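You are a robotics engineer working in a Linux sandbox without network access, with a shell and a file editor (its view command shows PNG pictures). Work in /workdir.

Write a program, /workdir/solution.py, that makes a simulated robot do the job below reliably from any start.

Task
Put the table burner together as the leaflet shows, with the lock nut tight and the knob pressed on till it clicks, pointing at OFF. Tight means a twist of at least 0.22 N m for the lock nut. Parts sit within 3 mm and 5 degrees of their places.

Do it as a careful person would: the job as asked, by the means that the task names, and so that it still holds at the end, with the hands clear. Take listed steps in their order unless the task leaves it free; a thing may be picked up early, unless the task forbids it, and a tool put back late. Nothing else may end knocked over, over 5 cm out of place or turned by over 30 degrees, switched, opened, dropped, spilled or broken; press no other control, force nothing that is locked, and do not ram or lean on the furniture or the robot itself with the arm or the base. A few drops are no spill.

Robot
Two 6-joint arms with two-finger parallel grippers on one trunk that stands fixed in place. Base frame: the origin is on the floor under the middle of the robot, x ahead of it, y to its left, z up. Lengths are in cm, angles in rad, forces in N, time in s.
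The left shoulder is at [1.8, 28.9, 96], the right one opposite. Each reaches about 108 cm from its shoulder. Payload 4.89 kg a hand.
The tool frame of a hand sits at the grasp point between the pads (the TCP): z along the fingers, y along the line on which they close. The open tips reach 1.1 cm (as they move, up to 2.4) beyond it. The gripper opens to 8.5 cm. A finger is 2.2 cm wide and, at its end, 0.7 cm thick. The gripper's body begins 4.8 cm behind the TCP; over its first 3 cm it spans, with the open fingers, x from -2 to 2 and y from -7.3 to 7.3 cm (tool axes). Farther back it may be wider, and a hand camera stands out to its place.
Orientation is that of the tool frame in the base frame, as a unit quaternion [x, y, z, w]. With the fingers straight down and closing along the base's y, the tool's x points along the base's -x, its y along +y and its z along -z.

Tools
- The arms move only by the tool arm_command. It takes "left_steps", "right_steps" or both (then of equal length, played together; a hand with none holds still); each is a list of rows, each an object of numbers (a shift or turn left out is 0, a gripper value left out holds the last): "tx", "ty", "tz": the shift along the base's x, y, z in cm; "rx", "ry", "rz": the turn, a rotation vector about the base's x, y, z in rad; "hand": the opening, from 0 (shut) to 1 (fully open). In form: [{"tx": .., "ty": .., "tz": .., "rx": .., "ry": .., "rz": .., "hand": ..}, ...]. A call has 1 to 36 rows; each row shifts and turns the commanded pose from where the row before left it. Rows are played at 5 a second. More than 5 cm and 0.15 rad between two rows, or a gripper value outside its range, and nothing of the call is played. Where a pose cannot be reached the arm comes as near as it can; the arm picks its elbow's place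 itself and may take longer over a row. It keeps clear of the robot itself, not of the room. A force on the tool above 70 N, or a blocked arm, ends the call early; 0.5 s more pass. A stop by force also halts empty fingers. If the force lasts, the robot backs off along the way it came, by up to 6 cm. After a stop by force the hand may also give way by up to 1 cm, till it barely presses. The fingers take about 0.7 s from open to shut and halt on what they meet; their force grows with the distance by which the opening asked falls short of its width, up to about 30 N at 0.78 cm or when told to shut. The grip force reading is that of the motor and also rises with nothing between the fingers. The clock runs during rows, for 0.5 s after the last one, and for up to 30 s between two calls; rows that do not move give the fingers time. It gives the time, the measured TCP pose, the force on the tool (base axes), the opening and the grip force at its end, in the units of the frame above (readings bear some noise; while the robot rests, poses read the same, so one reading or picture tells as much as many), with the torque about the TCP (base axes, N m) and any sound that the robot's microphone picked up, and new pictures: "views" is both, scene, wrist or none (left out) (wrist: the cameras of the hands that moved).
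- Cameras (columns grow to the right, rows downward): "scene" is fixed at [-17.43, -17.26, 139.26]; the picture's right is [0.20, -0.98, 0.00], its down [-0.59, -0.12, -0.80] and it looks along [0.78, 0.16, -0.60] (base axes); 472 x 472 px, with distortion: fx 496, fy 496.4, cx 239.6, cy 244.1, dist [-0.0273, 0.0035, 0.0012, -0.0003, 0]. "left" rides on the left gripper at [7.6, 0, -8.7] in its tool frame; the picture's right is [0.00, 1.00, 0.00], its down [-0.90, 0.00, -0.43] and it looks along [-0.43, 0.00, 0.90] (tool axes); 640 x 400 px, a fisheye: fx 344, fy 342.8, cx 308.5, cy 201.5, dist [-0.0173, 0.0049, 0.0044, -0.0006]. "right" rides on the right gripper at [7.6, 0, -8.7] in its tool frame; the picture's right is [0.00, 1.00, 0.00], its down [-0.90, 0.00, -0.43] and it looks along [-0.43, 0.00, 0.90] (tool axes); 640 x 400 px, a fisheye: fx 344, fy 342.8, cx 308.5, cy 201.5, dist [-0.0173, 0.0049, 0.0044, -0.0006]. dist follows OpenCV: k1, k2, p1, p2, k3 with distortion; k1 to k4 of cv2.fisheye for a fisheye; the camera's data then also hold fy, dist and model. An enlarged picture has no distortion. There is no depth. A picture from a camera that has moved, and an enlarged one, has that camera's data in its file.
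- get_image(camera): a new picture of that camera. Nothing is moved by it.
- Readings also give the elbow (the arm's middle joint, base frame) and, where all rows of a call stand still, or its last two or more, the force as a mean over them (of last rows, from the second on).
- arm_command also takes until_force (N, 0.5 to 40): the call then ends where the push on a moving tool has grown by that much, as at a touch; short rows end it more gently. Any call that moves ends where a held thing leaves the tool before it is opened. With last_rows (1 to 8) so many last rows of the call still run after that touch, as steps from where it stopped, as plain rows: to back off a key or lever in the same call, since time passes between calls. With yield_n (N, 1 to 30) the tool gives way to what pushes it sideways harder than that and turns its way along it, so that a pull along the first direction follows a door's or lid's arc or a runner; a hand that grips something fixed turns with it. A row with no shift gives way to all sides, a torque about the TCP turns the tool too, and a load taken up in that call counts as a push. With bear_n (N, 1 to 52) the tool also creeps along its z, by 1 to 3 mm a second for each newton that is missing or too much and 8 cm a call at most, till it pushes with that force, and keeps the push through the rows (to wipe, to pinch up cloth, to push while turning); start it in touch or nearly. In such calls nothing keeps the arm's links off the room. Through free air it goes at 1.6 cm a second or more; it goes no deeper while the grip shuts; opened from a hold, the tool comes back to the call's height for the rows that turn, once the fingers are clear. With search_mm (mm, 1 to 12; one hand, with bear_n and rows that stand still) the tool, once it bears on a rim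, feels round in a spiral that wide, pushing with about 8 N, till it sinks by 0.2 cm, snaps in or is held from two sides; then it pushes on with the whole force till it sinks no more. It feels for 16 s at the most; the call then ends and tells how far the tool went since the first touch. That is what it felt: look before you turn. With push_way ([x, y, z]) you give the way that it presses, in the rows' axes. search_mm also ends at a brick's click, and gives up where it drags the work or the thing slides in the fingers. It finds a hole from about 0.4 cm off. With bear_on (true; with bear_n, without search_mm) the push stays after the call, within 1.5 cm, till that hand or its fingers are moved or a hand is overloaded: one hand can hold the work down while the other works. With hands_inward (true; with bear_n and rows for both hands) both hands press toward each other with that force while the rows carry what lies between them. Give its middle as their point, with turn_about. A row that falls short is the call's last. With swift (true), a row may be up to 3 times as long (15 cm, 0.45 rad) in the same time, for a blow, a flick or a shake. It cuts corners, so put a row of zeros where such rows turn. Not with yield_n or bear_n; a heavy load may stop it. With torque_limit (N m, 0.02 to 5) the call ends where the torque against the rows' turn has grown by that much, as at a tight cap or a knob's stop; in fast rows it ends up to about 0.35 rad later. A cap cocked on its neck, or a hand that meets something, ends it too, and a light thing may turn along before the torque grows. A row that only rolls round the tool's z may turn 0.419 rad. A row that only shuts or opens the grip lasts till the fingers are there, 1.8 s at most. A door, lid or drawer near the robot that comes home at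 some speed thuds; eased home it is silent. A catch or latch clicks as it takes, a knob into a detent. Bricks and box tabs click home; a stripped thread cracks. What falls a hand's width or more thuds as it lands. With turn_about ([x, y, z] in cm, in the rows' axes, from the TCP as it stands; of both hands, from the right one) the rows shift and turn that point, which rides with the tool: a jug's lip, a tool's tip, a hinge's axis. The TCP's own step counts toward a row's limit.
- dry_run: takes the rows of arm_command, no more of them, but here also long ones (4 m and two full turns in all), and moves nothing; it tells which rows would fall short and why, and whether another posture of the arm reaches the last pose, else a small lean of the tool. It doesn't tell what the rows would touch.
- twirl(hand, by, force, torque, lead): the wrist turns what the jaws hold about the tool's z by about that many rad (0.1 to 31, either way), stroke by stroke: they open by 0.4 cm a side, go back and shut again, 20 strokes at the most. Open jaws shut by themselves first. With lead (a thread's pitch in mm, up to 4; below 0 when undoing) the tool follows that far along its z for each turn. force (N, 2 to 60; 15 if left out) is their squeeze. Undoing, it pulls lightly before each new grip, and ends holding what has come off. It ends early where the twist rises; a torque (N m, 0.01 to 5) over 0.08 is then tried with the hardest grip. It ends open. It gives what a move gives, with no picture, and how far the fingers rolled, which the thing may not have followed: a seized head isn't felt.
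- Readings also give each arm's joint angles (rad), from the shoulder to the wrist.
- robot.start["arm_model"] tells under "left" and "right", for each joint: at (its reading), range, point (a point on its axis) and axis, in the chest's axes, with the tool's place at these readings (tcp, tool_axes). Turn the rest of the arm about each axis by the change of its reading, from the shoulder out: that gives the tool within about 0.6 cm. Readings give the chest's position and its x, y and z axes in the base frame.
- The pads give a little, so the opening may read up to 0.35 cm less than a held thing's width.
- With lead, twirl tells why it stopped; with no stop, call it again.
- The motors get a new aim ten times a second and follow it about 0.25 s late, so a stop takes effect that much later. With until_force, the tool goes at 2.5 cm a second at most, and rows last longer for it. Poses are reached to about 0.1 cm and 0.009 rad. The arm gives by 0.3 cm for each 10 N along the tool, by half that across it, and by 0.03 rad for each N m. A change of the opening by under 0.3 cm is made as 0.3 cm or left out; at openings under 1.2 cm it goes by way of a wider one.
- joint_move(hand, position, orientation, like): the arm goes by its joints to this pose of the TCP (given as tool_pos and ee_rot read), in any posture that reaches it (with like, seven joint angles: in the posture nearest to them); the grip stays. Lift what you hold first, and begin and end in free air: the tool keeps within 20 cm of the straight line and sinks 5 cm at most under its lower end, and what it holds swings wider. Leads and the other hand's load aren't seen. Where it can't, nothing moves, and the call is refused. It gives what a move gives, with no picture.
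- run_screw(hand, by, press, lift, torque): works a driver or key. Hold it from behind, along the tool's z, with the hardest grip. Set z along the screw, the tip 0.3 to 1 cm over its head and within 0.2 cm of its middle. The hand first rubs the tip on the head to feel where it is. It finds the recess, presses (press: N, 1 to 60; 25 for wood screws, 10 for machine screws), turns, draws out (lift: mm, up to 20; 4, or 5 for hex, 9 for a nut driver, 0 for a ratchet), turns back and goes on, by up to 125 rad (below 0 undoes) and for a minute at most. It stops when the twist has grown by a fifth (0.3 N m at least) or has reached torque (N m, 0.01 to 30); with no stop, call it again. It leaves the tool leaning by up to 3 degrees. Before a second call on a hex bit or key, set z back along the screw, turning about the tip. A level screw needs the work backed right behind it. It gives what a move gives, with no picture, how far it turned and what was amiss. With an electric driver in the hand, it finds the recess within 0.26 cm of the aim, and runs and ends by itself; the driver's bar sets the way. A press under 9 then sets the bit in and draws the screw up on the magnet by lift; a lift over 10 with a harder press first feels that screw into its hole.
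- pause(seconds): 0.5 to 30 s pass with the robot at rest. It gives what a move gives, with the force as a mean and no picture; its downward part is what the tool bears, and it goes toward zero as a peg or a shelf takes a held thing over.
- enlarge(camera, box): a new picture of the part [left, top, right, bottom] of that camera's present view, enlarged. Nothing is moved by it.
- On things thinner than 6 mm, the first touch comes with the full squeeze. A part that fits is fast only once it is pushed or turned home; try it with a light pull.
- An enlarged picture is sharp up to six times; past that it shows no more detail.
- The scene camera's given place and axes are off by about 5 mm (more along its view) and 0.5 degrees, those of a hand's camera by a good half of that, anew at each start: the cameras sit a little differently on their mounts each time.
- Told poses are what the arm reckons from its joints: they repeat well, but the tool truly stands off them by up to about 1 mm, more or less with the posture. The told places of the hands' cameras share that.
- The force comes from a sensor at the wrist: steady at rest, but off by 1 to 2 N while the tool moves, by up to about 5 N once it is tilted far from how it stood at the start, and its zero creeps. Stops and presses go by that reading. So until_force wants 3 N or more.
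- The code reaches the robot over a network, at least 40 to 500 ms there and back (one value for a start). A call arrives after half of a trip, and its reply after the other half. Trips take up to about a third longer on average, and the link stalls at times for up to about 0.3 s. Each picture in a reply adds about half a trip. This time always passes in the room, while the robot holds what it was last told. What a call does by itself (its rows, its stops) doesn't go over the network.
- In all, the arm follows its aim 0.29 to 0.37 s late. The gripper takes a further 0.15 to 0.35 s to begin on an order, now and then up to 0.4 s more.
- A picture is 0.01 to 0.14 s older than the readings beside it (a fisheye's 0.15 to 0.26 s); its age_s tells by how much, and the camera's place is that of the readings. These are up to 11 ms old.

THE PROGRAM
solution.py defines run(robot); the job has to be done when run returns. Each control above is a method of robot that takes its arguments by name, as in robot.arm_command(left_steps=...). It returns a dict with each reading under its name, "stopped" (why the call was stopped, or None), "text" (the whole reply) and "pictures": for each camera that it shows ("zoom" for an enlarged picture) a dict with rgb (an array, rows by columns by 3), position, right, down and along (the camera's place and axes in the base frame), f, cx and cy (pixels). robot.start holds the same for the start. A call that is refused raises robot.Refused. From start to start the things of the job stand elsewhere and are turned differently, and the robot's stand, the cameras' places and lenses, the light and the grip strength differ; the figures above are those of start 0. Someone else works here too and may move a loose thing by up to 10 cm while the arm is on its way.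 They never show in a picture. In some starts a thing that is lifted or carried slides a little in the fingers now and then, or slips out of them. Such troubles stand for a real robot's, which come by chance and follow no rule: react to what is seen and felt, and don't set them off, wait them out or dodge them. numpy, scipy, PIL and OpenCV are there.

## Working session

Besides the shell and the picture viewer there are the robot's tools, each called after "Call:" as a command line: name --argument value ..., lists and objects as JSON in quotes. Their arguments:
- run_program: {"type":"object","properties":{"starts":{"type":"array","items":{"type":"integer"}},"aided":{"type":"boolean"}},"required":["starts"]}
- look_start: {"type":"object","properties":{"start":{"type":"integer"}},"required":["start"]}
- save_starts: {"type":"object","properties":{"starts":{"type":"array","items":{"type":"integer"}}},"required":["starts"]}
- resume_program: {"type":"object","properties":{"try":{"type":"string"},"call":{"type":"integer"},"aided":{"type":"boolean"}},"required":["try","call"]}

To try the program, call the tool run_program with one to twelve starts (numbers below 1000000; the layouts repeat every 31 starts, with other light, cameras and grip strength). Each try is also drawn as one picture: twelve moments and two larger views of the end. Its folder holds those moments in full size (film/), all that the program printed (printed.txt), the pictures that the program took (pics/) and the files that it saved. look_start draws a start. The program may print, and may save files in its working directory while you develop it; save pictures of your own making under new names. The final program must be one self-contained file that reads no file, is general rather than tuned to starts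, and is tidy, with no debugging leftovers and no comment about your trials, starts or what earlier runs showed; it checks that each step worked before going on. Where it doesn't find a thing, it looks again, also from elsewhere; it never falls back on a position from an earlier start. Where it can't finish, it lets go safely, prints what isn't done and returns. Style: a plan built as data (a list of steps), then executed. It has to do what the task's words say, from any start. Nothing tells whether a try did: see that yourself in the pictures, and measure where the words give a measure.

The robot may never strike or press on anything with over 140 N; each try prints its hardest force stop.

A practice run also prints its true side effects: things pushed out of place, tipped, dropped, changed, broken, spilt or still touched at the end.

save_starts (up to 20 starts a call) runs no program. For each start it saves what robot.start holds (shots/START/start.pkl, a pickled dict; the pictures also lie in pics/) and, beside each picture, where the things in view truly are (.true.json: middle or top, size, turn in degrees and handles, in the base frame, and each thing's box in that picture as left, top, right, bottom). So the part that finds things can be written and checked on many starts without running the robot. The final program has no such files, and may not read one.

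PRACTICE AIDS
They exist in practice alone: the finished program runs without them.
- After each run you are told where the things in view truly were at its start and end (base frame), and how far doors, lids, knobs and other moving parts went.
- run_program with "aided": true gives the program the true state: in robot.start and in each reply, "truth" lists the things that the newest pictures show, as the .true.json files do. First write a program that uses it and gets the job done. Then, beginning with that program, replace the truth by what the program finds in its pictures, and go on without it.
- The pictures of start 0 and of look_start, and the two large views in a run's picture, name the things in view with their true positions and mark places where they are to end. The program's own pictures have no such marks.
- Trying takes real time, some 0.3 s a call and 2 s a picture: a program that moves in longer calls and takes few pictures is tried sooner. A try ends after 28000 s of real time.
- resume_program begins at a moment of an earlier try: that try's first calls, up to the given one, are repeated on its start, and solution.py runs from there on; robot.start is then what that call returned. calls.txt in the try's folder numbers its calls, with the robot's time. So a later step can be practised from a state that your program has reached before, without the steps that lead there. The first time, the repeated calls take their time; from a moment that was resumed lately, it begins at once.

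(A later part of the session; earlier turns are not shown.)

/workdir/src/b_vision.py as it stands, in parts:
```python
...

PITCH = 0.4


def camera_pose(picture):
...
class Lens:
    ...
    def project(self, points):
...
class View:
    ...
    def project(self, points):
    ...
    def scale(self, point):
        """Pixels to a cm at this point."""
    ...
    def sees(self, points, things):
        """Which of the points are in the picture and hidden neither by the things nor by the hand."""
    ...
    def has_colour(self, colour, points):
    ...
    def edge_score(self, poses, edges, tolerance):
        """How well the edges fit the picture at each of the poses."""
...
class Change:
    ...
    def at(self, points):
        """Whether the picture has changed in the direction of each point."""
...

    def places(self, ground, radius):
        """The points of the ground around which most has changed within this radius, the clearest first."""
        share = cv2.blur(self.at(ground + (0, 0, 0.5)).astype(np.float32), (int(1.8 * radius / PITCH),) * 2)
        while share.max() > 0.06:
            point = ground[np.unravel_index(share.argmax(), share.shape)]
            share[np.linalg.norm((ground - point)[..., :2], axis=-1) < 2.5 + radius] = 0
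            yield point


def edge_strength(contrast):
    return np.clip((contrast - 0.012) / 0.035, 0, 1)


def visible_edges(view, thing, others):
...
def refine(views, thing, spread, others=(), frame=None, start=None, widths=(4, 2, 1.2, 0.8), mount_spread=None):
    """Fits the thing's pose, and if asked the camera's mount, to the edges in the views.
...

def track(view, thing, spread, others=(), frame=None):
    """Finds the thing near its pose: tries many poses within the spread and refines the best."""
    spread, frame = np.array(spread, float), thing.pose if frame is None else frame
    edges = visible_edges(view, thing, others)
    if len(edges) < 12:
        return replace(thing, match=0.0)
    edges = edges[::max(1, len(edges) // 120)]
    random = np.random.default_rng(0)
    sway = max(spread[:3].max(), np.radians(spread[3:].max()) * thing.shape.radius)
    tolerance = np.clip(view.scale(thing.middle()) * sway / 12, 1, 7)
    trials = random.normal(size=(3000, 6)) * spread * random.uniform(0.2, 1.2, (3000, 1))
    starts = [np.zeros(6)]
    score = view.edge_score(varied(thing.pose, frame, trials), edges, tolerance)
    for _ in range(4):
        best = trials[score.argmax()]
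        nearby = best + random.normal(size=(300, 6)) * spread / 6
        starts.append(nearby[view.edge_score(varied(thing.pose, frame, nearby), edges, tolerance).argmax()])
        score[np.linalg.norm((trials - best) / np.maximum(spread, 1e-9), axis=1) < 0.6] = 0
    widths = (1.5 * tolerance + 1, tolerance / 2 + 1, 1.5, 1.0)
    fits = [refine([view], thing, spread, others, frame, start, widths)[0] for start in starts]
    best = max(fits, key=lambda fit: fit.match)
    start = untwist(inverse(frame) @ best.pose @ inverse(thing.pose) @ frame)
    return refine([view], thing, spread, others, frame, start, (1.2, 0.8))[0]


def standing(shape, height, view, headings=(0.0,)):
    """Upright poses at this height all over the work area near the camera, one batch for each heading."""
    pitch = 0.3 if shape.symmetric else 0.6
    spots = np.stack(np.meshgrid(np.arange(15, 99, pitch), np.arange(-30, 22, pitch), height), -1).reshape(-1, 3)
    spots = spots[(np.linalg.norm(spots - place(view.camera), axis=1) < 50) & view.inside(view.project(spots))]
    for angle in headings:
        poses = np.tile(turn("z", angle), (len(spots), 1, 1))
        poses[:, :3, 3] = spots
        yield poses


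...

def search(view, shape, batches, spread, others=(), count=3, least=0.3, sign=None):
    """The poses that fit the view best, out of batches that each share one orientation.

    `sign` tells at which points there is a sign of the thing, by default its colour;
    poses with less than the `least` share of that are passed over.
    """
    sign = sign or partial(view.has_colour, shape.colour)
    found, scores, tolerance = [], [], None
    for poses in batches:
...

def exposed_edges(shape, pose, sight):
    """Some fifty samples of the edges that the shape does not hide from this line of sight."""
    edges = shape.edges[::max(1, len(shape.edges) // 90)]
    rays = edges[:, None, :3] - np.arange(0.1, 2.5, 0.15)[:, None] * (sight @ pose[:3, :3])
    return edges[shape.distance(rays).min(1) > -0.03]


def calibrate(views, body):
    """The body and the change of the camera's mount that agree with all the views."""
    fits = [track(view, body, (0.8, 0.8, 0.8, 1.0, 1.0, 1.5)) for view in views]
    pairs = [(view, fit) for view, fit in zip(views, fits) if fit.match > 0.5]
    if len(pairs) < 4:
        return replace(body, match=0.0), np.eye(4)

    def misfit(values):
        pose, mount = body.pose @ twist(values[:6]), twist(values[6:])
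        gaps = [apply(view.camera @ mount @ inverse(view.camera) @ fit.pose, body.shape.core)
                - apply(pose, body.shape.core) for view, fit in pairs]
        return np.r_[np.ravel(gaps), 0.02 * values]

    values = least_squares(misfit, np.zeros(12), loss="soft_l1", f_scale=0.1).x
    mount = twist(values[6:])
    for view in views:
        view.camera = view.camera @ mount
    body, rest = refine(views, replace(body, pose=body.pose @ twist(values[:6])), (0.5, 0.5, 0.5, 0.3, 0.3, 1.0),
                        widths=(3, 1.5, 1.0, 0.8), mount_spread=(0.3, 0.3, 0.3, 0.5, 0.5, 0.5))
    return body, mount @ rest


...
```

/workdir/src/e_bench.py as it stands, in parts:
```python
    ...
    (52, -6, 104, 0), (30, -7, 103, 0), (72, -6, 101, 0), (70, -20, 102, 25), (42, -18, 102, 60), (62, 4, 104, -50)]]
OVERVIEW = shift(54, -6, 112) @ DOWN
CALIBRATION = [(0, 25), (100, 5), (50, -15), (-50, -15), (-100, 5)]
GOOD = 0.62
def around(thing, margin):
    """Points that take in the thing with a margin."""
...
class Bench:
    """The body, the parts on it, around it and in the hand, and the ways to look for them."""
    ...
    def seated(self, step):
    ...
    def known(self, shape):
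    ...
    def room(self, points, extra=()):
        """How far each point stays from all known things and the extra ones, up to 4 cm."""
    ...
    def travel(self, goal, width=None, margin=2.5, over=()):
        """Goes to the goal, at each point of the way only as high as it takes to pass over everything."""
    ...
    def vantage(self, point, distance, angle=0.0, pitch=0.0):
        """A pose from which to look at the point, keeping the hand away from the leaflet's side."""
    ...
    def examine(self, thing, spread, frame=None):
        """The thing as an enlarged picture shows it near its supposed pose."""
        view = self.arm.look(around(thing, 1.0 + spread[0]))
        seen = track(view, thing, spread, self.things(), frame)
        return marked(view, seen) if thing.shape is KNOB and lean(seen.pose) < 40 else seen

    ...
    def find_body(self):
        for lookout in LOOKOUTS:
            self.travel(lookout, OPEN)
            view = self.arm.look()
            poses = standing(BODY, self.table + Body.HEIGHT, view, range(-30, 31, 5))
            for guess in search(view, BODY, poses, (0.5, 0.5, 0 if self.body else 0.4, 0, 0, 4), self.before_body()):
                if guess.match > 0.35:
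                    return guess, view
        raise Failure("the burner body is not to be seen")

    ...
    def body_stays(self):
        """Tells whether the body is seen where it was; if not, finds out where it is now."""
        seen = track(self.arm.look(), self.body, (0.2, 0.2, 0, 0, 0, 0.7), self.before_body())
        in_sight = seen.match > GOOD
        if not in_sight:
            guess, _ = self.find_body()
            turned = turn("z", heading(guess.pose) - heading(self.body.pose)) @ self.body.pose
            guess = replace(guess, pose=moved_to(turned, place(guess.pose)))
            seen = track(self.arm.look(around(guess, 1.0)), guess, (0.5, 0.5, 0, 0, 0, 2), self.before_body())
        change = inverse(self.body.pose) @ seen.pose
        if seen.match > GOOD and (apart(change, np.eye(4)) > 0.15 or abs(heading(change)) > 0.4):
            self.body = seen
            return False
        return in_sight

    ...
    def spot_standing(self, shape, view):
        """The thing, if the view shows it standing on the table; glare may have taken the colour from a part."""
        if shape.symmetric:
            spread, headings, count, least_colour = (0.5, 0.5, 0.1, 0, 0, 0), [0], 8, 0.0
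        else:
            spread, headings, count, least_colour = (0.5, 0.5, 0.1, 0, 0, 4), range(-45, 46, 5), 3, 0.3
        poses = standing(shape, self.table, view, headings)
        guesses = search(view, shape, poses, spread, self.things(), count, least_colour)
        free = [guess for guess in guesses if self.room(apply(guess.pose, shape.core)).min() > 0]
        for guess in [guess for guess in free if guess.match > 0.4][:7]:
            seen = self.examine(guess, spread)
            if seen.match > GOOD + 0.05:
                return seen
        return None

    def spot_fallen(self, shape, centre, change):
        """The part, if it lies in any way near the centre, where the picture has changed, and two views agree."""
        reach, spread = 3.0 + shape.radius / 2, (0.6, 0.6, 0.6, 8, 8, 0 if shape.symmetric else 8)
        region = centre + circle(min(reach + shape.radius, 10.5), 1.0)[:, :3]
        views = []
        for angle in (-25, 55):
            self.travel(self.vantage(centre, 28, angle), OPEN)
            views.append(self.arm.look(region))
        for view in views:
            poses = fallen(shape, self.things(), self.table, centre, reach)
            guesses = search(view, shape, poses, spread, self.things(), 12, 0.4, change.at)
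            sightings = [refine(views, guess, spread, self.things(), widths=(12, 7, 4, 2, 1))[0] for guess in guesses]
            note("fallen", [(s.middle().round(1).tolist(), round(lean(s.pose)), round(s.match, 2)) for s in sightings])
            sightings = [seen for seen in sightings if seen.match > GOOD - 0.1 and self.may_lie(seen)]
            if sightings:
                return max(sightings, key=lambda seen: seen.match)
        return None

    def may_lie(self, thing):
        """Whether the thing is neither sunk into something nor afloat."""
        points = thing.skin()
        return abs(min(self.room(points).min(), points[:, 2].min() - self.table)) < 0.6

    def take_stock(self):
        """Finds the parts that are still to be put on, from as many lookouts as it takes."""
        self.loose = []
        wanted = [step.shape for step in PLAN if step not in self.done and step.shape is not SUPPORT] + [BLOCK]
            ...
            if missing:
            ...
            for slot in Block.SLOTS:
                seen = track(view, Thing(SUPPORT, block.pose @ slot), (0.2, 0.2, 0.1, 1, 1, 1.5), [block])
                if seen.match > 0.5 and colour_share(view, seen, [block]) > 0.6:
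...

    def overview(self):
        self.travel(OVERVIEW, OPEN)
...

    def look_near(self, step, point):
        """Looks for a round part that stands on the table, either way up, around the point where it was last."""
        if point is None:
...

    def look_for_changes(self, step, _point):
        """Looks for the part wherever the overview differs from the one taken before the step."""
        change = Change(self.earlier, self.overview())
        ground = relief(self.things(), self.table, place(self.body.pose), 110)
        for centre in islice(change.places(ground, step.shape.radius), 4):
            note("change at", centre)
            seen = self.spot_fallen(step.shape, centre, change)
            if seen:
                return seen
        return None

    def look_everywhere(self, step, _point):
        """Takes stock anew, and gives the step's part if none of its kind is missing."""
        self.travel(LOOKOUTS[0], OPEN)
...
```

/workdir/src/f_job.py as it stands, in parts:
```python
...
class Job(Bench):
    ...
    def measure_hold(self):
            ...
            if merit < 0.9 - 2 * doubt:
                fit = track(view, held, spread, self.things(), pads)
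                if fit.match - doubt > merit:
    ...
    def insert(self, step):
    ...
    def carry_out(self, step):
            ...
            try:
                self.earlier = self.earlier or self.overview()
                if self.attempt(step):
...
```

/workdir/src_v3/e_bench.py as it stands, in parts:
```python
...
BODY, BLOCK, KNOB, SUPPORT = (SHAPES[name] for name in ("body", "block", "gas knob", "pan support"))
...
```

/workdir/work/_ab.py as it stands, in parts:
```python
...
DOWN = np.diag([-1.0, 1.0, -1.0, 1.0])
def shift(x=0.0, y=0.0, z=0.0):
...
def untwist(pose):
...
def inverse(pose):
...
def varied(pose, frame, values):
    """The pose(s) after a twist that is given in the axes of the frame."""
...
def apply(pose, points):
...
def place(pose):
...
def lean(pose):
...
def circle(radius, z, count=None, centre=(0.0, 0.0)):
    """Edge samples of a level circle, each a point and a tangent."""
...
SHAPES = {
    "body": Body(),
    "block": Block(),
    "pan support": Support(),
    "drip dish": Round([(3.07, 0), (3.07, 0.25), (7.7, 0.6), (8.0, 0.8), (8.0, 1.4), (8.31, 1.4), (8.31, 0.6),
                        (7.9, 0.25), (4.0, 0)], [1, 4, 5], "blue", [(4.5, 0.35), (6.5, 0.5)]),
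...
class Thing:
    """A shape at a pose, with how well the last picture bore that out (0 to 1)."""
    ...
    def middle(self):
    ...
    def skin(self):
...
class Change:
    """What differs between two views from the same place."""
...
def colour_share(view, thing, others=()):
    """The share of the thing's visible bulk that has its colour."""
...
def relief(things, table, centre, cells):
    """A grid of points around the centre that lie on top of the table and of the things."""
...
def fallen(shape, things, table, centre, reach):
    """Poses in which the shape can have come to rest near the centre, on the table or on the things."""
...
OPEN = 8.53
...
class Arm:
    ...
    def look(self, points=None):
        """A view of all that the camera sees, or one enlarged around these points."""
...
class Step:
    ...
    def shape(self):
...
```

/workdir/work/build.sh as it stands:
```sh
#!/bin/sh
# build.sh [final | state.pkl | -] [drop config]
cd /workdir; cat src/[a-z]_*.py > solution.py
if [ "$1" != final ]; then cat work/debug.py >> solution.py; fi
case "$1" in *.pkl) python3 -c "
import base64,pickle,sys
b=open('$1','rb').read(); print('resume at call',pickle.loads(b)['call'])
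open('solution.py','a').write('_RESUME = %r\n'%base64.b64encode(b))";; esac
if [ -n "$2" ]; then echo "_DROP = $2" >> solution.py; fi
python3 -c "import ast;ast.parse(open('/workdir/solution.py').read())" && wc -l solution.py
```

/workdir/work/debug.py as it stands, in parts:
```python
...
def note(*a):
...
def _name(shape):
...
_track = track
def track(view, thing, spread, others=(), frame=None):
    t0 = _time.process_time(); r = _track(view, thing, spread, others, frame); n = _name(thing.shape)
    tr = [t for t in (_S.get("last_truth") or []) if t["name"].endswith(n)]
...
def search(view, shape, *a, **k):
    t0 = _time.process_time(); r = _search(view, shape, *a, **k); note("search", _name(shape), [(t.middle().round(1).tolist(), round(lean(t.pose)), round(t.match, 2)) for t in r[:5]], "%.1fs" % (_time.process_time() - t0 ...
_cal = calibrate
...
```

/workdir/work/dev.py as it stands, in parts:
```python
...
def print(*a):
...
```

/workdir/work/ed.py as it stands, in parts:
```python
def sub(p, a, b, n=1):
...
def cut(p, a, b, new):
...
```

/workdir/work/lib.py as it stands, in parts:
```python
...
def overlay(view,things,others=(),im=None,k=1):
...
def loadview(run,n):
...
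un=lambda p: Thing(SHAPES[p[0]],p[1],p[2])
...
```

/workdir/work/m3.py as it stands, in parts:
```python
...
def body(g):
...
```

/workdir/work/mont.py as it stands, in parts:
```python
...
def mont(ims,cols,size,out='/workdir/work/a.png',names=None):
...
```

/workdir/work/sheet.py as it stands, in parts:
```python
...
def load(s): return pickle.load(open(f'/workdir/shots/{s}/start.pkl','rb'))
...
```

```bash
cd /workdir && cat work/ed.py && python3 - <<'E'
import sys; sys.path.insert(0,'work')
from ed import *
p='src/b_vision.py'
cut(p,'    def places(self, ground, radius):','def edge_strength','''    def places(self, ground, shape):
        """The points of the ground at which the shape may have turned up, the likeliest first."""
        points = ground + (0, 0, 0.5)
        signs = self.at(points) * (0.5 + 0.5 * self.after.has_colour(shape.colour, points)) * in_work_area(ground)
        share = cv2.blur(signs, (int(1.8 * shape.radius / PITCH),) * 2)
        pixels, depth = self.after.project(ground), np.linalg.norm(ground - place(self.after.camera), axis=-1)
        while share.max() > 0.04:
            best = np.unravel_index(share.argmax(), share.shape)
            aside = np.linalg.norm(pixels - pixels[best], axis=-1) / self.after.scale(ground[best])
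            share[aside < 2.0 + shape.radius] = 0
            yield ground[aside < PITCH][depth[aside < PITCH].argmin()]


def in_work_area(points):
    return np.all((points[..., :2] > WORK_AREA[0]) & (points[..., :2] < WORK_AREA[1]), axis=-1)


''')
sub(p,'PITCH = 0.4\n','PITCH = 0.4\nWORK_AREA = (15.0, -30.0), (99.0, 22.0)\n')
cut(p,'def track(view, thing','def standing','''def joint_score(views, poses, edges, tolerance):
    """How well each view's own edges fit it at each of the poses, on average."""
    return np.mean([view.edge_score(poses, shown, tolerance) for view, shown in zip(views, edges)], axis=0)


def track(views, thing, spread, others=(), frame=None):
    """Finds the thing near its pose: tries many poses within the spread and refines the best."""
    spread, frame = np.array(spread, float), thing.pose if frame is None else frame
    edges = [visible_edges(view, thing, others) for view in views]
    if min(map(len, edges)) < 12:
        return replace(thing, match=0.0)
    edges = [shown[::max(1, len(shown) // 120)] for shown in edges]
    random = np.random.default_rng(0)
    sway = max(spread[:3].max(), np.radians(spread[3:].max()) * thing.shape.radius)
    tolerance = np.clip(views[0].scale(thing.middle()) * sway / 12, 1, 7)
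    trials = random.normal(size=(3000, 6)) * spread * random.uniform(0.2, 1.2, (3000, 1))
    starts = [np.zeros(6)]
    score = joint_score(views, varied(thing.pose, frame, trials), edges, tolerance)
    for _ in range(4):
        best = trials[score.argmax()]
        nearby = best + random.normal(size=(300, 6)) * spread / 6
        starts.append(nearby[joint_score(views, varied(thing.pose, frame, nearby), edges, tolerance).argmax()])
        score[np.linalg.norm((trials - best) / np.maximum(spread, 1e-9), axis=1) < 0.6] = 0
    widths = (1.5 * tolerance + 1, tolerance / 2 + 1, 1.5, 1.0)
    fits = [refine(views, thing, spread, others, frame, start, widths)[0] for start in starts]
    best = max(fits, key=lambda fit: fit.match)
    start = untwist(inverse(frame) @ best.pose @ inverse(thing.pose) @ frame)
    return refine(views, thing, spread, others, frame, start, (1.2, 0.8))[0]


''')
sub(p,"np.stack(np.meshgrid(np.arange(15, 99, pitch), np.arange(-30, 22, pitch), height), -1).reshape(-1, 3)",
 "np.stack(np.meshgrid(*(np.arange(*ends, pitch) for ends in zip(*WORK_AREA)), height), -1).reshape(-1, 3)")
cut(p,'def search(view, shape','def exposed_edges','''def search(views, shape, batches, spread, others=(), count=3, least=0.3, sign=None):
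    """The poses that fit the views best, out of batches that each share one orientation.

    `sign` tells at which points there is a sign of the thing, by default its colour in the first view;
    poses with less than the `least` share of that are passed over.
    """
    sign = sign or partial(views[0].has_colour, shape.colour)
    found, scores, tolerance = [], [], None
    for poses in batches:
        poses = poses[sign(apply(poses, shape.core[::4])).mean(1) >= 0.6 * least]
        share = sign(apply(poses, shape.core)).mean(1)
        poses, share = poses[share >= least], share[share >= least]
        if len(poses):
            tolerance = tolerance or views[0].scale(place(poses[len(poses) // 2])) * spread[0] / 2.5
            edges = [exposed_edges(shape, poses[0], view.camera[:3, 2]) for view in views]
            found.append(poses)
            scores.append(joint_score(views, poses, edges, tolerance) * (0.7 + 0.3 * share))
    if not found:
        return []
    best = np.argsort(-np.concatenate(scores))[:6000]
    poses, scores, things = np.vstack(found)[best], np.concatenate(scores)[best], []
    corners = apply(poses, [(0, 0, -1), (0, 0, 3)] if shape.symmetric else shape.core[[6, 7]])
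    if shape is not BODY:
        scores *= views[0].sees(apply(poses, [shape.middle])[:, 0], ())
    while len(things) < count and scores.max() > 0.15:
        best = scores.argmax()
        scores[np.linalg.norm(corners - corners[best], axis=-1).max(1) < 1.2] = 0
        widths = np.geomspace(min(2 * tolerance, 10), 1, 4)
        thing = refine(views, Thing(shape, poses[best]), spread, others, widths=widths)[0]
        seen = max(len(visible_edges(view, thing, others)) for view in views) / len(shape.edges)
        trust = (0.7 + 0.3 * sign(apply(thing.pose, shape.core)).mean()) * min(1.0, seen / 0.4)
        things.append(replace(thing, match=thing.match * trust))
    return sorted(things, key=lambda thing: -thing.match)


''')
sub(p,'fits = [track(view, body,','fits = [track([view], body,')
p='src/e_bench.py'
sub(p,'seen = track(view, thing, spread, self.things(), frame)','seen = track([view], thing, spread, self.things(), frame)')
sub(p,'search(view, BODY,','search([view], BODY,')
sub(p,'track(self.arm.look(), self.body','track([self.arm.look()], self.body')
sub(p,'track(self.arm.look(around(guess, 1.0)), guess','track([self.arm.look(around(guess, 1.0))], guess')
sub(p,'search(view, shape, poses, spread, self.things(), count','search([view], shape, poses, spread, self.things(), count')
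sub(p,'track(view, Thing(SUPPORT','track([view], Thing(SUPPORT')
sub('src/f_job.py','track(view, held','track([view], held')
E
grep -n "track(\|search(" src/*.py
```

```text
def sub(p, a, b, n=1):
    p='/workdir/'+p; s=open(p).read(); assert s.count(a)>=1, (p,a); s=s.replace(a,b) if n==0 else s.replace(a,b,n); open(p,'w').write(s)
def cut(p, a, b, new):
    p='/workdir/'+p; s=open(p).read(); i=s.index(a); j=s.index(b,i) if b else len(s); open(p,'w').write(s[:i]+new+s[j:])
src/b_vision.py:234:def track(views, thing, spread, others=(), frame=None):
src/b_vision.py:304:def search(views, shape, batches, spread, others=(), count=3, least=0.3, sign=None):
src/b_vision.py:348:    fits = [track([view], body, (0.8, 0.8, 0.8, 1.0, 1.0, 1.5)) for view in views]
src/e_bench.py:84:        seen = track([view], thing, spread, self.things(), frame)
src/e_bench.py:98:            for guess in search([view], BODY, poses, (0.5, 0.5, 0 if self.body else 0.4, 0, 0, 4), self.before_body()):
src/e_bench.py:117:        seen = track([self.arm.look()], self.body, (0.2, 0.2, 0, 0, 0, 0.7), self.before_body())
src/e_bench.py:123:            seen = track([self.arm.look(around(guess, 1.0))], guess, (0.5, 0.5, 0, 0, 0, 2), self.before_body())
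src/e_bench.py:139:        guesses = search([view], shape, poses, spread, self.things(), count, least_colour)
src/e_bench.py:157:            guesses = search(view, shape, poses, spread, self.things(), 12, 0.4, change.at)
src/e_bench.py:185:                seen = track([view], Thing(SUPPORT, block.pose @ slot), (0.2, 0.2, 0.1, 1, 1, 1.5), [block])
src/f_job.py:129:                fit = track([view], held, spread, self.things(), pads)
```

```bash
cd /workdir && python3 - <<'E'
import sys; sys.path.insert(0,'work')
from ed import *
p='src/e_bench.py'
cut(p,'    def spot_fallen(','    def take_stock','''    def spot_fallen(self, shape, centre, change):
        """Sightings of a part that lies in any way near the centre, where the picture has changed, from two sides."""
        reach, spread = 3.0 + shape.radius / 2, np.array([0.6, 0.6, 0.6, 8, 8, 0 if shape.symmetric else 8])
        region = centre + circle(min(reach + shape.radius, 10.5), 1.0)[:, :3]
        views, others = [], self.things()
        for angle in (-25, 55):
            self.travel(self.vantage(centre, 28, angle), OPEN)
            views.append(self.arm.look(region))
        poses = fallen(shape, others, self.table, centre, reach)
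        guesses = search(views, shape, poses, spread, others, 12, 0.4, change.at)
        sightings = [track(views, guess, 0.6 * spread, others) for guess in guesses[:5]]
        note("fallen", [(s.middle().round(1).tolist(), round(lean(s.pose)), round(s.match, 2), self.may_lie(s),
                         [round(colour_share(view, s, others), 1) for view in views]) for s in sightings])
        return [seen for seen in sightings if seen.match > GOOD - 0.05 and self.may_lie(seen)
                and max(colour_share(view, seen, others) for view in views) > 0.5]

    def may_lie(self, thing):
        """Whether the thing is neither sunk into something nor afloat."""
        points = thing.skin()
        return abs(min(self.room(points).min(), points[:, 2].min() - self.table)) < 0.6

''')
cut(p,'    def overview(self):','    def look_near','''    def overview(self, step):
        """A view of the whole way from the step's part to its seat."""
        ends = [thing.middle() for thing in (self.seated(step), *self.known(step.shape)[:1])]
        self.travel(self.vantage(np.mean(ends, axis=0), 42, 0, -12), OPEN)
        return self.arm.look()

''')
cut(p,'    def look_for_changes','    def look_everywhere','''    def look_for_changes(self, step, _point):
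        """Looks for the part wherever the overview differs from the one taken before the step."""
        self.travel(self.earlier.hand.pose, OPEN)
        change, sightings = Change(self.earlier, self.arm.look()), []
        ground = relief(self.things(), self.table, place(self.body.pose), 110)
        for centre in islice(change.places(ground, step.shape), 4):
            note("change at", centre)
            sightings += self.spot_fallen(step.shape, centre, change)
            if any(seen.match > GOOD + 0.1 for seen in sightings):
                break
        return max(sightings, key=lambda seen: seen.match, default=None)

''')
sub(p,'OVERVIEW = shift(54, -6, 112) @ DOWN\n','')
sub('src/f_job.py','self.overview()','self.overview(step)')
p='work/debug.py'
sub(p,'''def track(view, thing, spread, others=(), frame=None):
    t0 = _time.process_time(); r = _track(view, thing, spread, others, frame); n = _name(thing.shape)''','''def track(views, thing, spread, others=(), frame=None):
    if len(views) > 1: return _track(views, thing, spread, others, frame)
    view = views[0]; t0 = _time.process_time(); r = _track(views, thing, spread, others, frame); n = _name(thing.shape)''')
sub(p,'round(t.match, 2)) for t in r[:5]]','round(float(t.match), 2)) for t in r[:5]]')
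E
cat > work/t_f2.py <<'E'
import sys; sys.path.insert(0,'/workdir/work')
from lib import *
import re
def case(run,n,show=None,only=None):
    d=pickle.load(open(f'/workdir/runs/{run}/dbg/lost{n:03d}.pkl','rb')); things=[un(t) for t in d['things']]; shape=SHAPES[d['part']]
    ns=sorted(int(f[-7:-4]) for f in glob.glob(f'/workdir/runs/{run}/dbg/view*.pkl')); ns=[k for k in ns if k>n]
    change=Change(loadview(run,d['earlier']),loadview(run,ns[0]))
    b=Bench(None); b.body=things[0]; b.loose=things[1:]; b.travel=lambda *a,**k:None; b.vantage=lambda *a,**k:None
    ground=relief(things,d['table'],place(b.body.pose),110)
    pl=list(islice(change.places(ground,shape),4)); print('##',run,n,d['part'],'places',[p.round(1).tolist() for p in pl])
    logged=[(int(m[1]),np.array(m[2].split(),float)) for m in re.finditer(r'\[(\d+) \d+s\] change at \[([^\]]*)\]',open(f'/workdir/runs/{run}/log.txt').read()) if int(m[1])>n]
    k,centre=logged[only or 0]; vs=[loadview(run,j) for j in [j for j in ns if j>k][:2]]
    print('  truth',[(t['centre'],t['tilt']) for t in vs[0].truth if t['name']==d['part']])
    it=iter(vs)
    class A: look=staticmethod(lambda *a:next(it))
    b.arm=A; t0=time.time(); r=b.spot_fallen(shape,centre,change); r.sort(key=lambda t:-t.match)
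    print('  ->',[(t.middle().round(1).tolist(),round(lean(t.pose)),round(t.match,2)) for t in r],'%.1fs'%(time.time()-t0))
    if show is not None: show+=[overlay(v,r[:1],things) for v in vs]
if __name__=='__main__':
    ims=[]
    for a in sys.argv[1:]:
        x=a.split(':'); case(x[0],int(x[1]),ims,int(x[2]) if len(x)>2 else None)
    mont(ims,4,480)
E
python3 work/t_f2.py 019_start1:161 019_start1:51 019_start5:58 019_start9:101 019_start20:83:2 | sed 's/np.True_/T/g; s/np.False_/F/g'
```

```text
## 019_start1 161 small flame crown places [[58.9, -5.8, 81.3], [73.3, -18.2, 74.0], [79.3, 11.0, 76.0], [76.9, -21.4, 74.0]]
  truth [([59.2, -6.4, 83.0], 35)]
fallen [([59.2, -6.4, 83.1], 36, 0.9, T, [1.0, 0.9]), ([59.2, -6.4, 83.1], 36, 0.89, T, [1.0, 0.8]), ([59.2, -6.4, 83.1], 36, 0.9, T, [1.0, 0.8]), ([59.0, -6.2, 83.4], 144, 0.67, T, [1.0, 0.8]), ([59.1, -6.2, 83.0], 155, 0.53, T, [1.0, 0.9])]
  -> [([59.2, -6.4, 83.1], 36, 0.9), ([59.2, -6.4, 83.1], 36, 0.9), ([59.2, -6.4, 83.1], 36, 0.89), ([59.0, -6.2, 83.4], 144, 0.67)] 9.5s
## 019_start1 51 drip dish places [[40.5, -1.8, 74.0], [47.3, 3.4, 81.8], [46.9, -8.6, 80.0], [35.7, -10.6, 74.0]]
  truth [([39.4, -2.3, 78.0], 25)]
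fallen [([39.4, -2.2, 78.0], 25, 0.94, T, [1.0, 1.0]), ([39.4, -2.2, 78.0], 25, 0.94, T, [1.0, 1.0]), ([39.4, -2.2, 78.0], 25, 0.93, T, [1.0, 1.0]), ([39.4, -2.2, 78.0], 25, 0.93, T, [1.0, 1.0]), ([39.4, -2.2, 78.0], 25, 0.94, T, [1.0, 1.0])]
  -> [([39.4, -2.2, 78.0], 25, 0.94), ([39.4, -2.2, 78.0], 25, 0.94), ([39.4, -2.2, 78.0], 25, 0.94), ([39.4, -2.2, 78.0], 25, 0.93), ([39.4, -2.2, 78.0], 25, 0.93)] 9.7s
## 019_start5 58 drip dish places [[50.8, -3.8, 80.0], [50.8, -13.4, 81.8], [62.0, -3.8, 80.0], [51.2, 7.0, 77.8]]
  truth [([51.1, -3.9, 83.0], 13)]
fallen [([51.1, -3.9, 83.0], 13, 0.93, T, [0.8, 0.8]), ([51.1, -3.9, 83.0], 13, 0.93, T, [0.8, 0.9]), ([51.1, -3.9, 83.0], 13, 0.93, T, [0.8, 0.9]), ([51.1, -3.9, 83.0], 13, 0.93, T, [0.8, 0.9]), ([51.1, -3.9, 83.0], 13, 0.93, T, [0.8, 0.9])]
  -> [([51.1, -3.9, 83.0], 13, 0.93), ([51.1, -3.9, 83.0], 13, 0.93), ([51.1, -3.9, 83.0], 13, 0.93), ([51.1, -3.9, 83.0], 13, 0.93), ([51.1, -3.9, 83.0], 13, 0.93)] 12.3s
## 019_start9 101 lock nut places [[47.1, -10.7, 79.9], [41.5, -14.7, 74.0]]
  truth [([47.3, -10.6, 80.6], 0)]
fallen [([44.5, -13.5, 75.0], 63, 0.5, F, [0.2, 0.0]), ([45.2, -15.7, 74.0], 119, 0.53, F, [0.1, 0.0]), ([44.7, -13.6, 74.5], 62, 0.57, F, [0.3, 0.0]), ([44.7, -13.2, 74.6], 122, 0.58, F, [0.0, 0.0]), ([43.9, -13.4, 76.5], 59, 0.35, T, [0.5, 0.1])]
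  -> [] 6.8s
## 019_start20 83 burner base places [[39.4, -10.9, 74.0], [45.8, -6.9, 80.0], [81.4, 17.5, 74.0], [46.2, -13.3, 80.0]]
  truth [([36.6, -10.7, 75.8], 9)]
fallen [([42.8, -12.0, 78.1], 61, 0.58, F, [0.9, 1.0]), ([45.0, -9.0, 74.4], 60, 0.56, F, [1.0, 1.0]), ([45.5, -10.7, 74.3], 122, 0.59, F, [0.0, 0.0]), ([45.1, -7.5, 74.2], 60, 0.56, F, [1.0, 1.0]), ([42.0, -9.0, 80.6], 119, 0.36, T, [0.0, 0.1])]
  -> [] 9.2s
```

```bash
cd /workdir && work/build.sh - "dict(steps=range(12),p=0.6,times=1,span=(0.1,1.0))"; cat > work/sh.sh <<'E'
#!/bin/sh
# sh.sh run from to : brief log
awk -F'[][ ]' -v a=$2 -v b=$3 '$2>=a && $2<=b' /workdir/runs/$1/log.txt | grep -v "${4:-arm_command\|twirl\|track body}" | sed 's/np.float64//g; s/np.True_/T/g; s/np.False_/F/g' | cut -c1-${5:-260}
E
chmod +x work/sh.sh
```

```text
1689 solution.py
```

Call:
run_program --starts '[1,5,9,20]' --aided true

```text
start 1: the program ran to its end; ended at 1654 s after 574 calls; force stops 0; side effects: none; picture: runs/020_start1/film.png
truly, at the start (base frame, cm): burner body middle [56.5, -5.4, 78.8], turned 2.0 degrees; pan support middle [89.8, -19.9, 78.1], turned 174.0 degrees; pan support middle [90.2, -15.5, 78.1], turned 174.0 degrees; pan support middle [90.6, -11.1, 78.1], turned 174.0 degrees; pan support middle [91.1, -6.7, 78.1], turned 174.0 degrees; drip dish middle [31.6, 2.2, 74.7], turned 4.0 degrees; burner base middle [29.1, -18.9, 75.0], turned -11.0 degrees; small flame crown middle [74.5, -18.7, 75.0], turned -16.0 degrees; small enamel disc middle [80.9, -19.5, 74.7], turned 5.0 degrees; large flame crown middle [79.6, 6.0, 75.0], turned -1.0 degrees; enamel ring middle [76.8, -8.0, 74.7], turned -2.0 degrees; lock nut middle [41.2, -12.7, 74.6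], turned 8.0 degrees; gas knob middle [40.3, -21.3, 75.1], turned -9.0 degrees; leaflet middle [49.9, 24.6, 87.3], turned 0.0 degrees; drying block middle [89.1, -13.2, 75.2], turned -6.0 degrees
truly, at the end (base frame, cm): burner body middle [56.5, -5.4, 78.8], turned 2.0 degrees; pan support middle [89.8, -19.9, 78.1], turned 174.0 degrees; pan support middle [90.2, -15.5, 78.1], turned 174.0 degrees; pan support middle [90.7, -11.1, 78.0], turned 174.0 degrees; pan support middle [60.1, 0.0, 81.7], turned 77.0 degrees; drip dish middle [56.6, -4.2, 80.7], turned 5.0 degrees; burner base middle [56.5, -4.2, 81.8], turned -13.0 degrees; small flame crown middle [56.5, -4.2, 83.5], turned -17.0 degrees; small enamel disc middle [56.5, -4.3, 84.6], turned 37.0 degrees; large flame crown middle [56.5, -4.2, 83.1], turned 29.0 degrees; enamel ring middle [56.5, -4.2, 84.3], turned -31.0 degrees; lock nut middle [56.5, -4.2, 81.9], turned 0.0 degrees; gas knob middle [56.9, -17.0, 81.4], turned 3.0 degrees; leaflet middle [49.9, 24.6, 87.3], turned 0.0 degrees
The lock nut: dropped for a test
The small flame crown: dropped for a test
The small enamel disc: dropped for a test
The large flame crown: dropped for a test
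The enamel ring: dropped for a test
The gas knob: dropped for a test
The pan support: dropped for a test
The pan support: it lies where the hand can't take it
The pan support: it lies where the hand can't take it
The pan support: it lies where the hand can't take it
The pan support: it lies where the hand can't take it
The pan support: it lies where the hand can't take it
The pan support: it lies where the hand can't take it
The pan support: it lies where the hand can't take it
The pan support: it lies where the hand can't take it
The pan support: it lies where the hand can't take it
The pan support: it does not sit well in the fingers

start 5: the program ran to its end; ended at 779 s after 305 calls; force stops 0; side effects: none; picture: runs/020_start5/film.png
truly, at the start (base frame, cm): burner body middle [57.7, -6.2, 78.8], turned 2.0 degrees; pan support middle [93.0, -13.3, 78.1], turned -177.0 degrees; pan support middle [92.8, -9.0, 78.1], turned -177.0 degrees; pan support middle [92.6, -4.6, 78.1], turned -177.0 degrees; pan support middle [92.4, -0.2, 78.1], turned -177.0 degrees; drip dish middle [30.5, 6.5, 74.7], turned 2.0 degrees; burner base middle [28.4, -15.8, 75.0], turned -6.0 degrees; small flame crown middle [73.3, -21.1, 75.0], turned -5.0 degrees; small enamel disc middle [79.3, -20.7, 74.7], turned 8.0 degrees; large flame crown middle [79.2, 4.0, 75.0], turned -2.0 degrees; enamel ring middle [77.3, -9.2, 74.7], turned 0.0 degrees; lock nut middle [40.5, -12.8, 74.6], turned 4.0 degrees; gas knob middle [38.4, -21.5, 75.1], turned 5.0 degrees; leaflet middle [61.3, 26.5, 87.3], turned 0.0 degrees
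truly, at the end (base frame, cm): burner body middle [57.7, -6.2, 78.8], turned 2.0 degrees; pan support middle [93.0, -13.3, 78.1], turned -177.0 degrees; pan support middle [92.8, -9.0, 78.1], turned -177.0 degrees; pan support middle [92.6, -4.6, 78.1], turned -177.0 degrees; pan support middle [92.4, -0.2, 78.1], turned -177.0 degrees; drip dish middle [57.8, -5.0, 80.7], turned 23.0 degrees; burner base middle [57.6, -4.9, 81.8], turned -8.0 degrees; small flame crown middle [57.7, -4.9, 83.5], turned -5.0 degrees; small enamel disc middle [28.9, -15.8, 76.1], turned 90.0 degrees; large flame crown middle [79.2, 4.0, 75.0], turned -2.0 degrees; enamel ring middle [77.3, -9.2, 74.7], turned 0.0 degrees; lock nut middle [57.7, -5.0, 81.9], turned -1.0 degrees; gas knob middle [38.4, -21.5, 75.1], turned 5.0 degrees; leaflet middle [61.3, 26.5, 87.3], turned 0.0 degrees
The drip dish: dropped for a test
The lock nut: dropped for a test
The small enamel disc: dropped for a test
The small enamel disc: a move was stopped in row 6 (right hand): the held thing left the tool; the commanded pose is now the measured one
Stopped, as the small enamel disc could not be put on. Not done: small enamel disc, large flame crown, enamel ring, gas knob, pan support, pan support, pan support, pan support.

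start 9: the program ran to its end; ended at 1843 s after 634 calls; force stops 0; side effects: none; picture: runs/020_start9/film.png
truly, at the start (base frame, cm): burner body middle [56.2, -6.4, 78.8], turned 4.0 degrees; pan support middle [92.6, -6.0, 78.1], turned -170.0 degrees; pan support middle [91.8, -1.7, 78.1], turned -170.0 degrees; pan support middle [91.0, 2.7, 78.1], turned -170.0 degrees; pan support middle [90.2, 7.0, 78.1], turned -170.0 degrees; drip dish middle [30.4, 0.8, 74.7], turned -1.0 degrees; burner base middle [30.1, -18.1, 75.0], turned 14.0 degrees; small flame crown middle [74.4, -19.8, 75.0], turned -3.0 degrees; small enamel disc middle [81.2, -22.3, 74.7], turned 16.0 degrees; large flame crown middle [78.3, 3.8, 75.0], turned -2.0 degrees; enamel ring middle [77.0, -9.8, 74.7], turned -5.0 degrees; lock nut middle [40.5, -14.8, 74.6], turned 3.0 degrees; gas knob middle [40.3, -22.6, 75.1], turned -1.0 degrees; leaflet middle [57.1, 24.4, 87.3], turned 4.0 degrees
truly, at the end (base frame, cm): burner body middle [56.2, -6.4, 78.8], turned 4.0 degrees; pan support middle [62.1, -10.4, 83.6], turned -41.0 degrees; pan support middle [61.4, 0.9, 83.6], turned 49.0 degrees; pan support middle [50.9, -11.1, 83.6], turned -131.0 degrees; pan support middle [50.2, 0.2, 83.6], turned 139.0 degrees; drip dish middle [56.2, -5.2, 80.7], turned -9.0 degrees; burner base middle [56.2, -5.1, 81.8], turned 38.0 degrees; small flame crown middle [56.2, -5.1, 83.5], turned -4.0 degrees; small enamel disc middle [56.1, -5.0, 84.6], turned 82.0 degrees; large flame crown middle [56.2, -5.1, 83.1], turned -16.0 degrees; enamel ring middle [56.2, -5.2, 84.3], turned 8.0 degrees; lock nut middle [56.2, -5.1, 81.9], turned -93.0 degrees;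 gas knob middle [56.9, -17.9, 81.4], turned 2.0 degrees; leaflet middle [57.1, 24.4, 87.3], turned 4.0 degrees
The drip dish: dropped for a test
The burner base: it is not where it was
The burner base: dropped for a test
The lock nut: dropped for a test
The lock nut: a move was stopped in row 7 (right hand): the held thing left the tool; the commanded pose is now the measured one
The lock nut: the fingers did not close on it as they should
The small enamel disc: dropped for a test
The enamel ring: dropped for a test
The gas knob: dropped for a test
The pan support: dropped for a test
The pan support: a move was stopped in row 7 (right hand): the held thing left the tool; the commanded pose is now the measured one
The pan support: dropped for a test

start 20: the program ran to its end; ended at 812 s after 312 calls; force stops 0; side effects: none; picture: runs/020_start20/film.png
truly, at the start (base frame, cm): burner body middle [57.0, -3.7, 78.8], turned 1.0 degrees; pan support middle [90.2, -9.0, 78.1], turned 168.0 degrees; pan support middle [91.1, -4.7, 78.1], turned 168.0 degrees; pan support middle [92.0, -0.4, 78.1], turned 168.0 degrees; pan support middle [93.0, 3.9, 78.1], turned 168.0 degrees; drip dish middle [33.8, 2.8, 74.7], turned 13.0 degrees; burner base middle [29.5, -16.9, 75.0], turned -20.0 degrees; small flame crown middle [68.4, -22.6, 75.0], turned 4.0 degrees; small enamel disc middle [79.6, -21.1, 74.7], turned 24.0 degrees; large flame crown middle [76.3, 5.5, 75.0], turned -3.0 degrees; enamel ring middle [77.2, -10.0, 74.7], turned 0.0 degrees; lock nut middle [40.7, -11.8, 74.6], turned -2.0 degrees; gas knob middle [41.5, -22.4, 75.1], turned 7.0 degrees; leaflet middle [64.1, 25.2, 87.3], turned 1.0 degrees; drying block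 middle [90.3, -2.2, 75.2], turned -12.0 degrees
truly, at the end (base frame, cm): burner body middle [57.0, -3.7, 78.8], turned 1.0 degrees; pan support middle [90.2, -9.0, 78.1], turned 168.0 degrees; pan support middle [91.1, -4.7, 78.1], turned 168.0 degrees; pan support middle [92.0, -0.4, 78.1], turned 168.0 degrees; pan support middle [93.0, 3.9, 78.1], turned 168.0 degrees; drip dish middle [57.0, -2.4, 80.7], turned 32.0 degrees; burner base middle [57.0, -2.5, 81.8], turned -88.0 degrees; small flame crown middle [57.0, -2.5, 83.5], turned -56.0 degrees; small enamel disc middle [34.0, 2.8, 74.7], turned 41.0 degrees; large flame crown middle [76.3, 5.5, 75.0], turned -3.0 degrees; enamel ring middle [77.2, -10.0, 74.7], turned 0.0 degrees; lock nut middle [57.0, -2.5, 81.9], turned -20.0 degrees; gas knob middle [41.5, -22.4, 75.1], turned 7.0 degrees; leaflet middle [64.1, 25.2, 87.3], turned 1.0 degrees
The drip dish: dropped for a test
The burner base: dropped for a test
The small flame crown: dropped for a test
The small enamel disc: dropped for a test
The small enamel disc: it is not where it was
Stopped, as the small enamel disc is not to be seen. Not done: small enamel disc, large flame crown, enamel ring, gas knob, pan support, pan support, pan support, pan support.
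```

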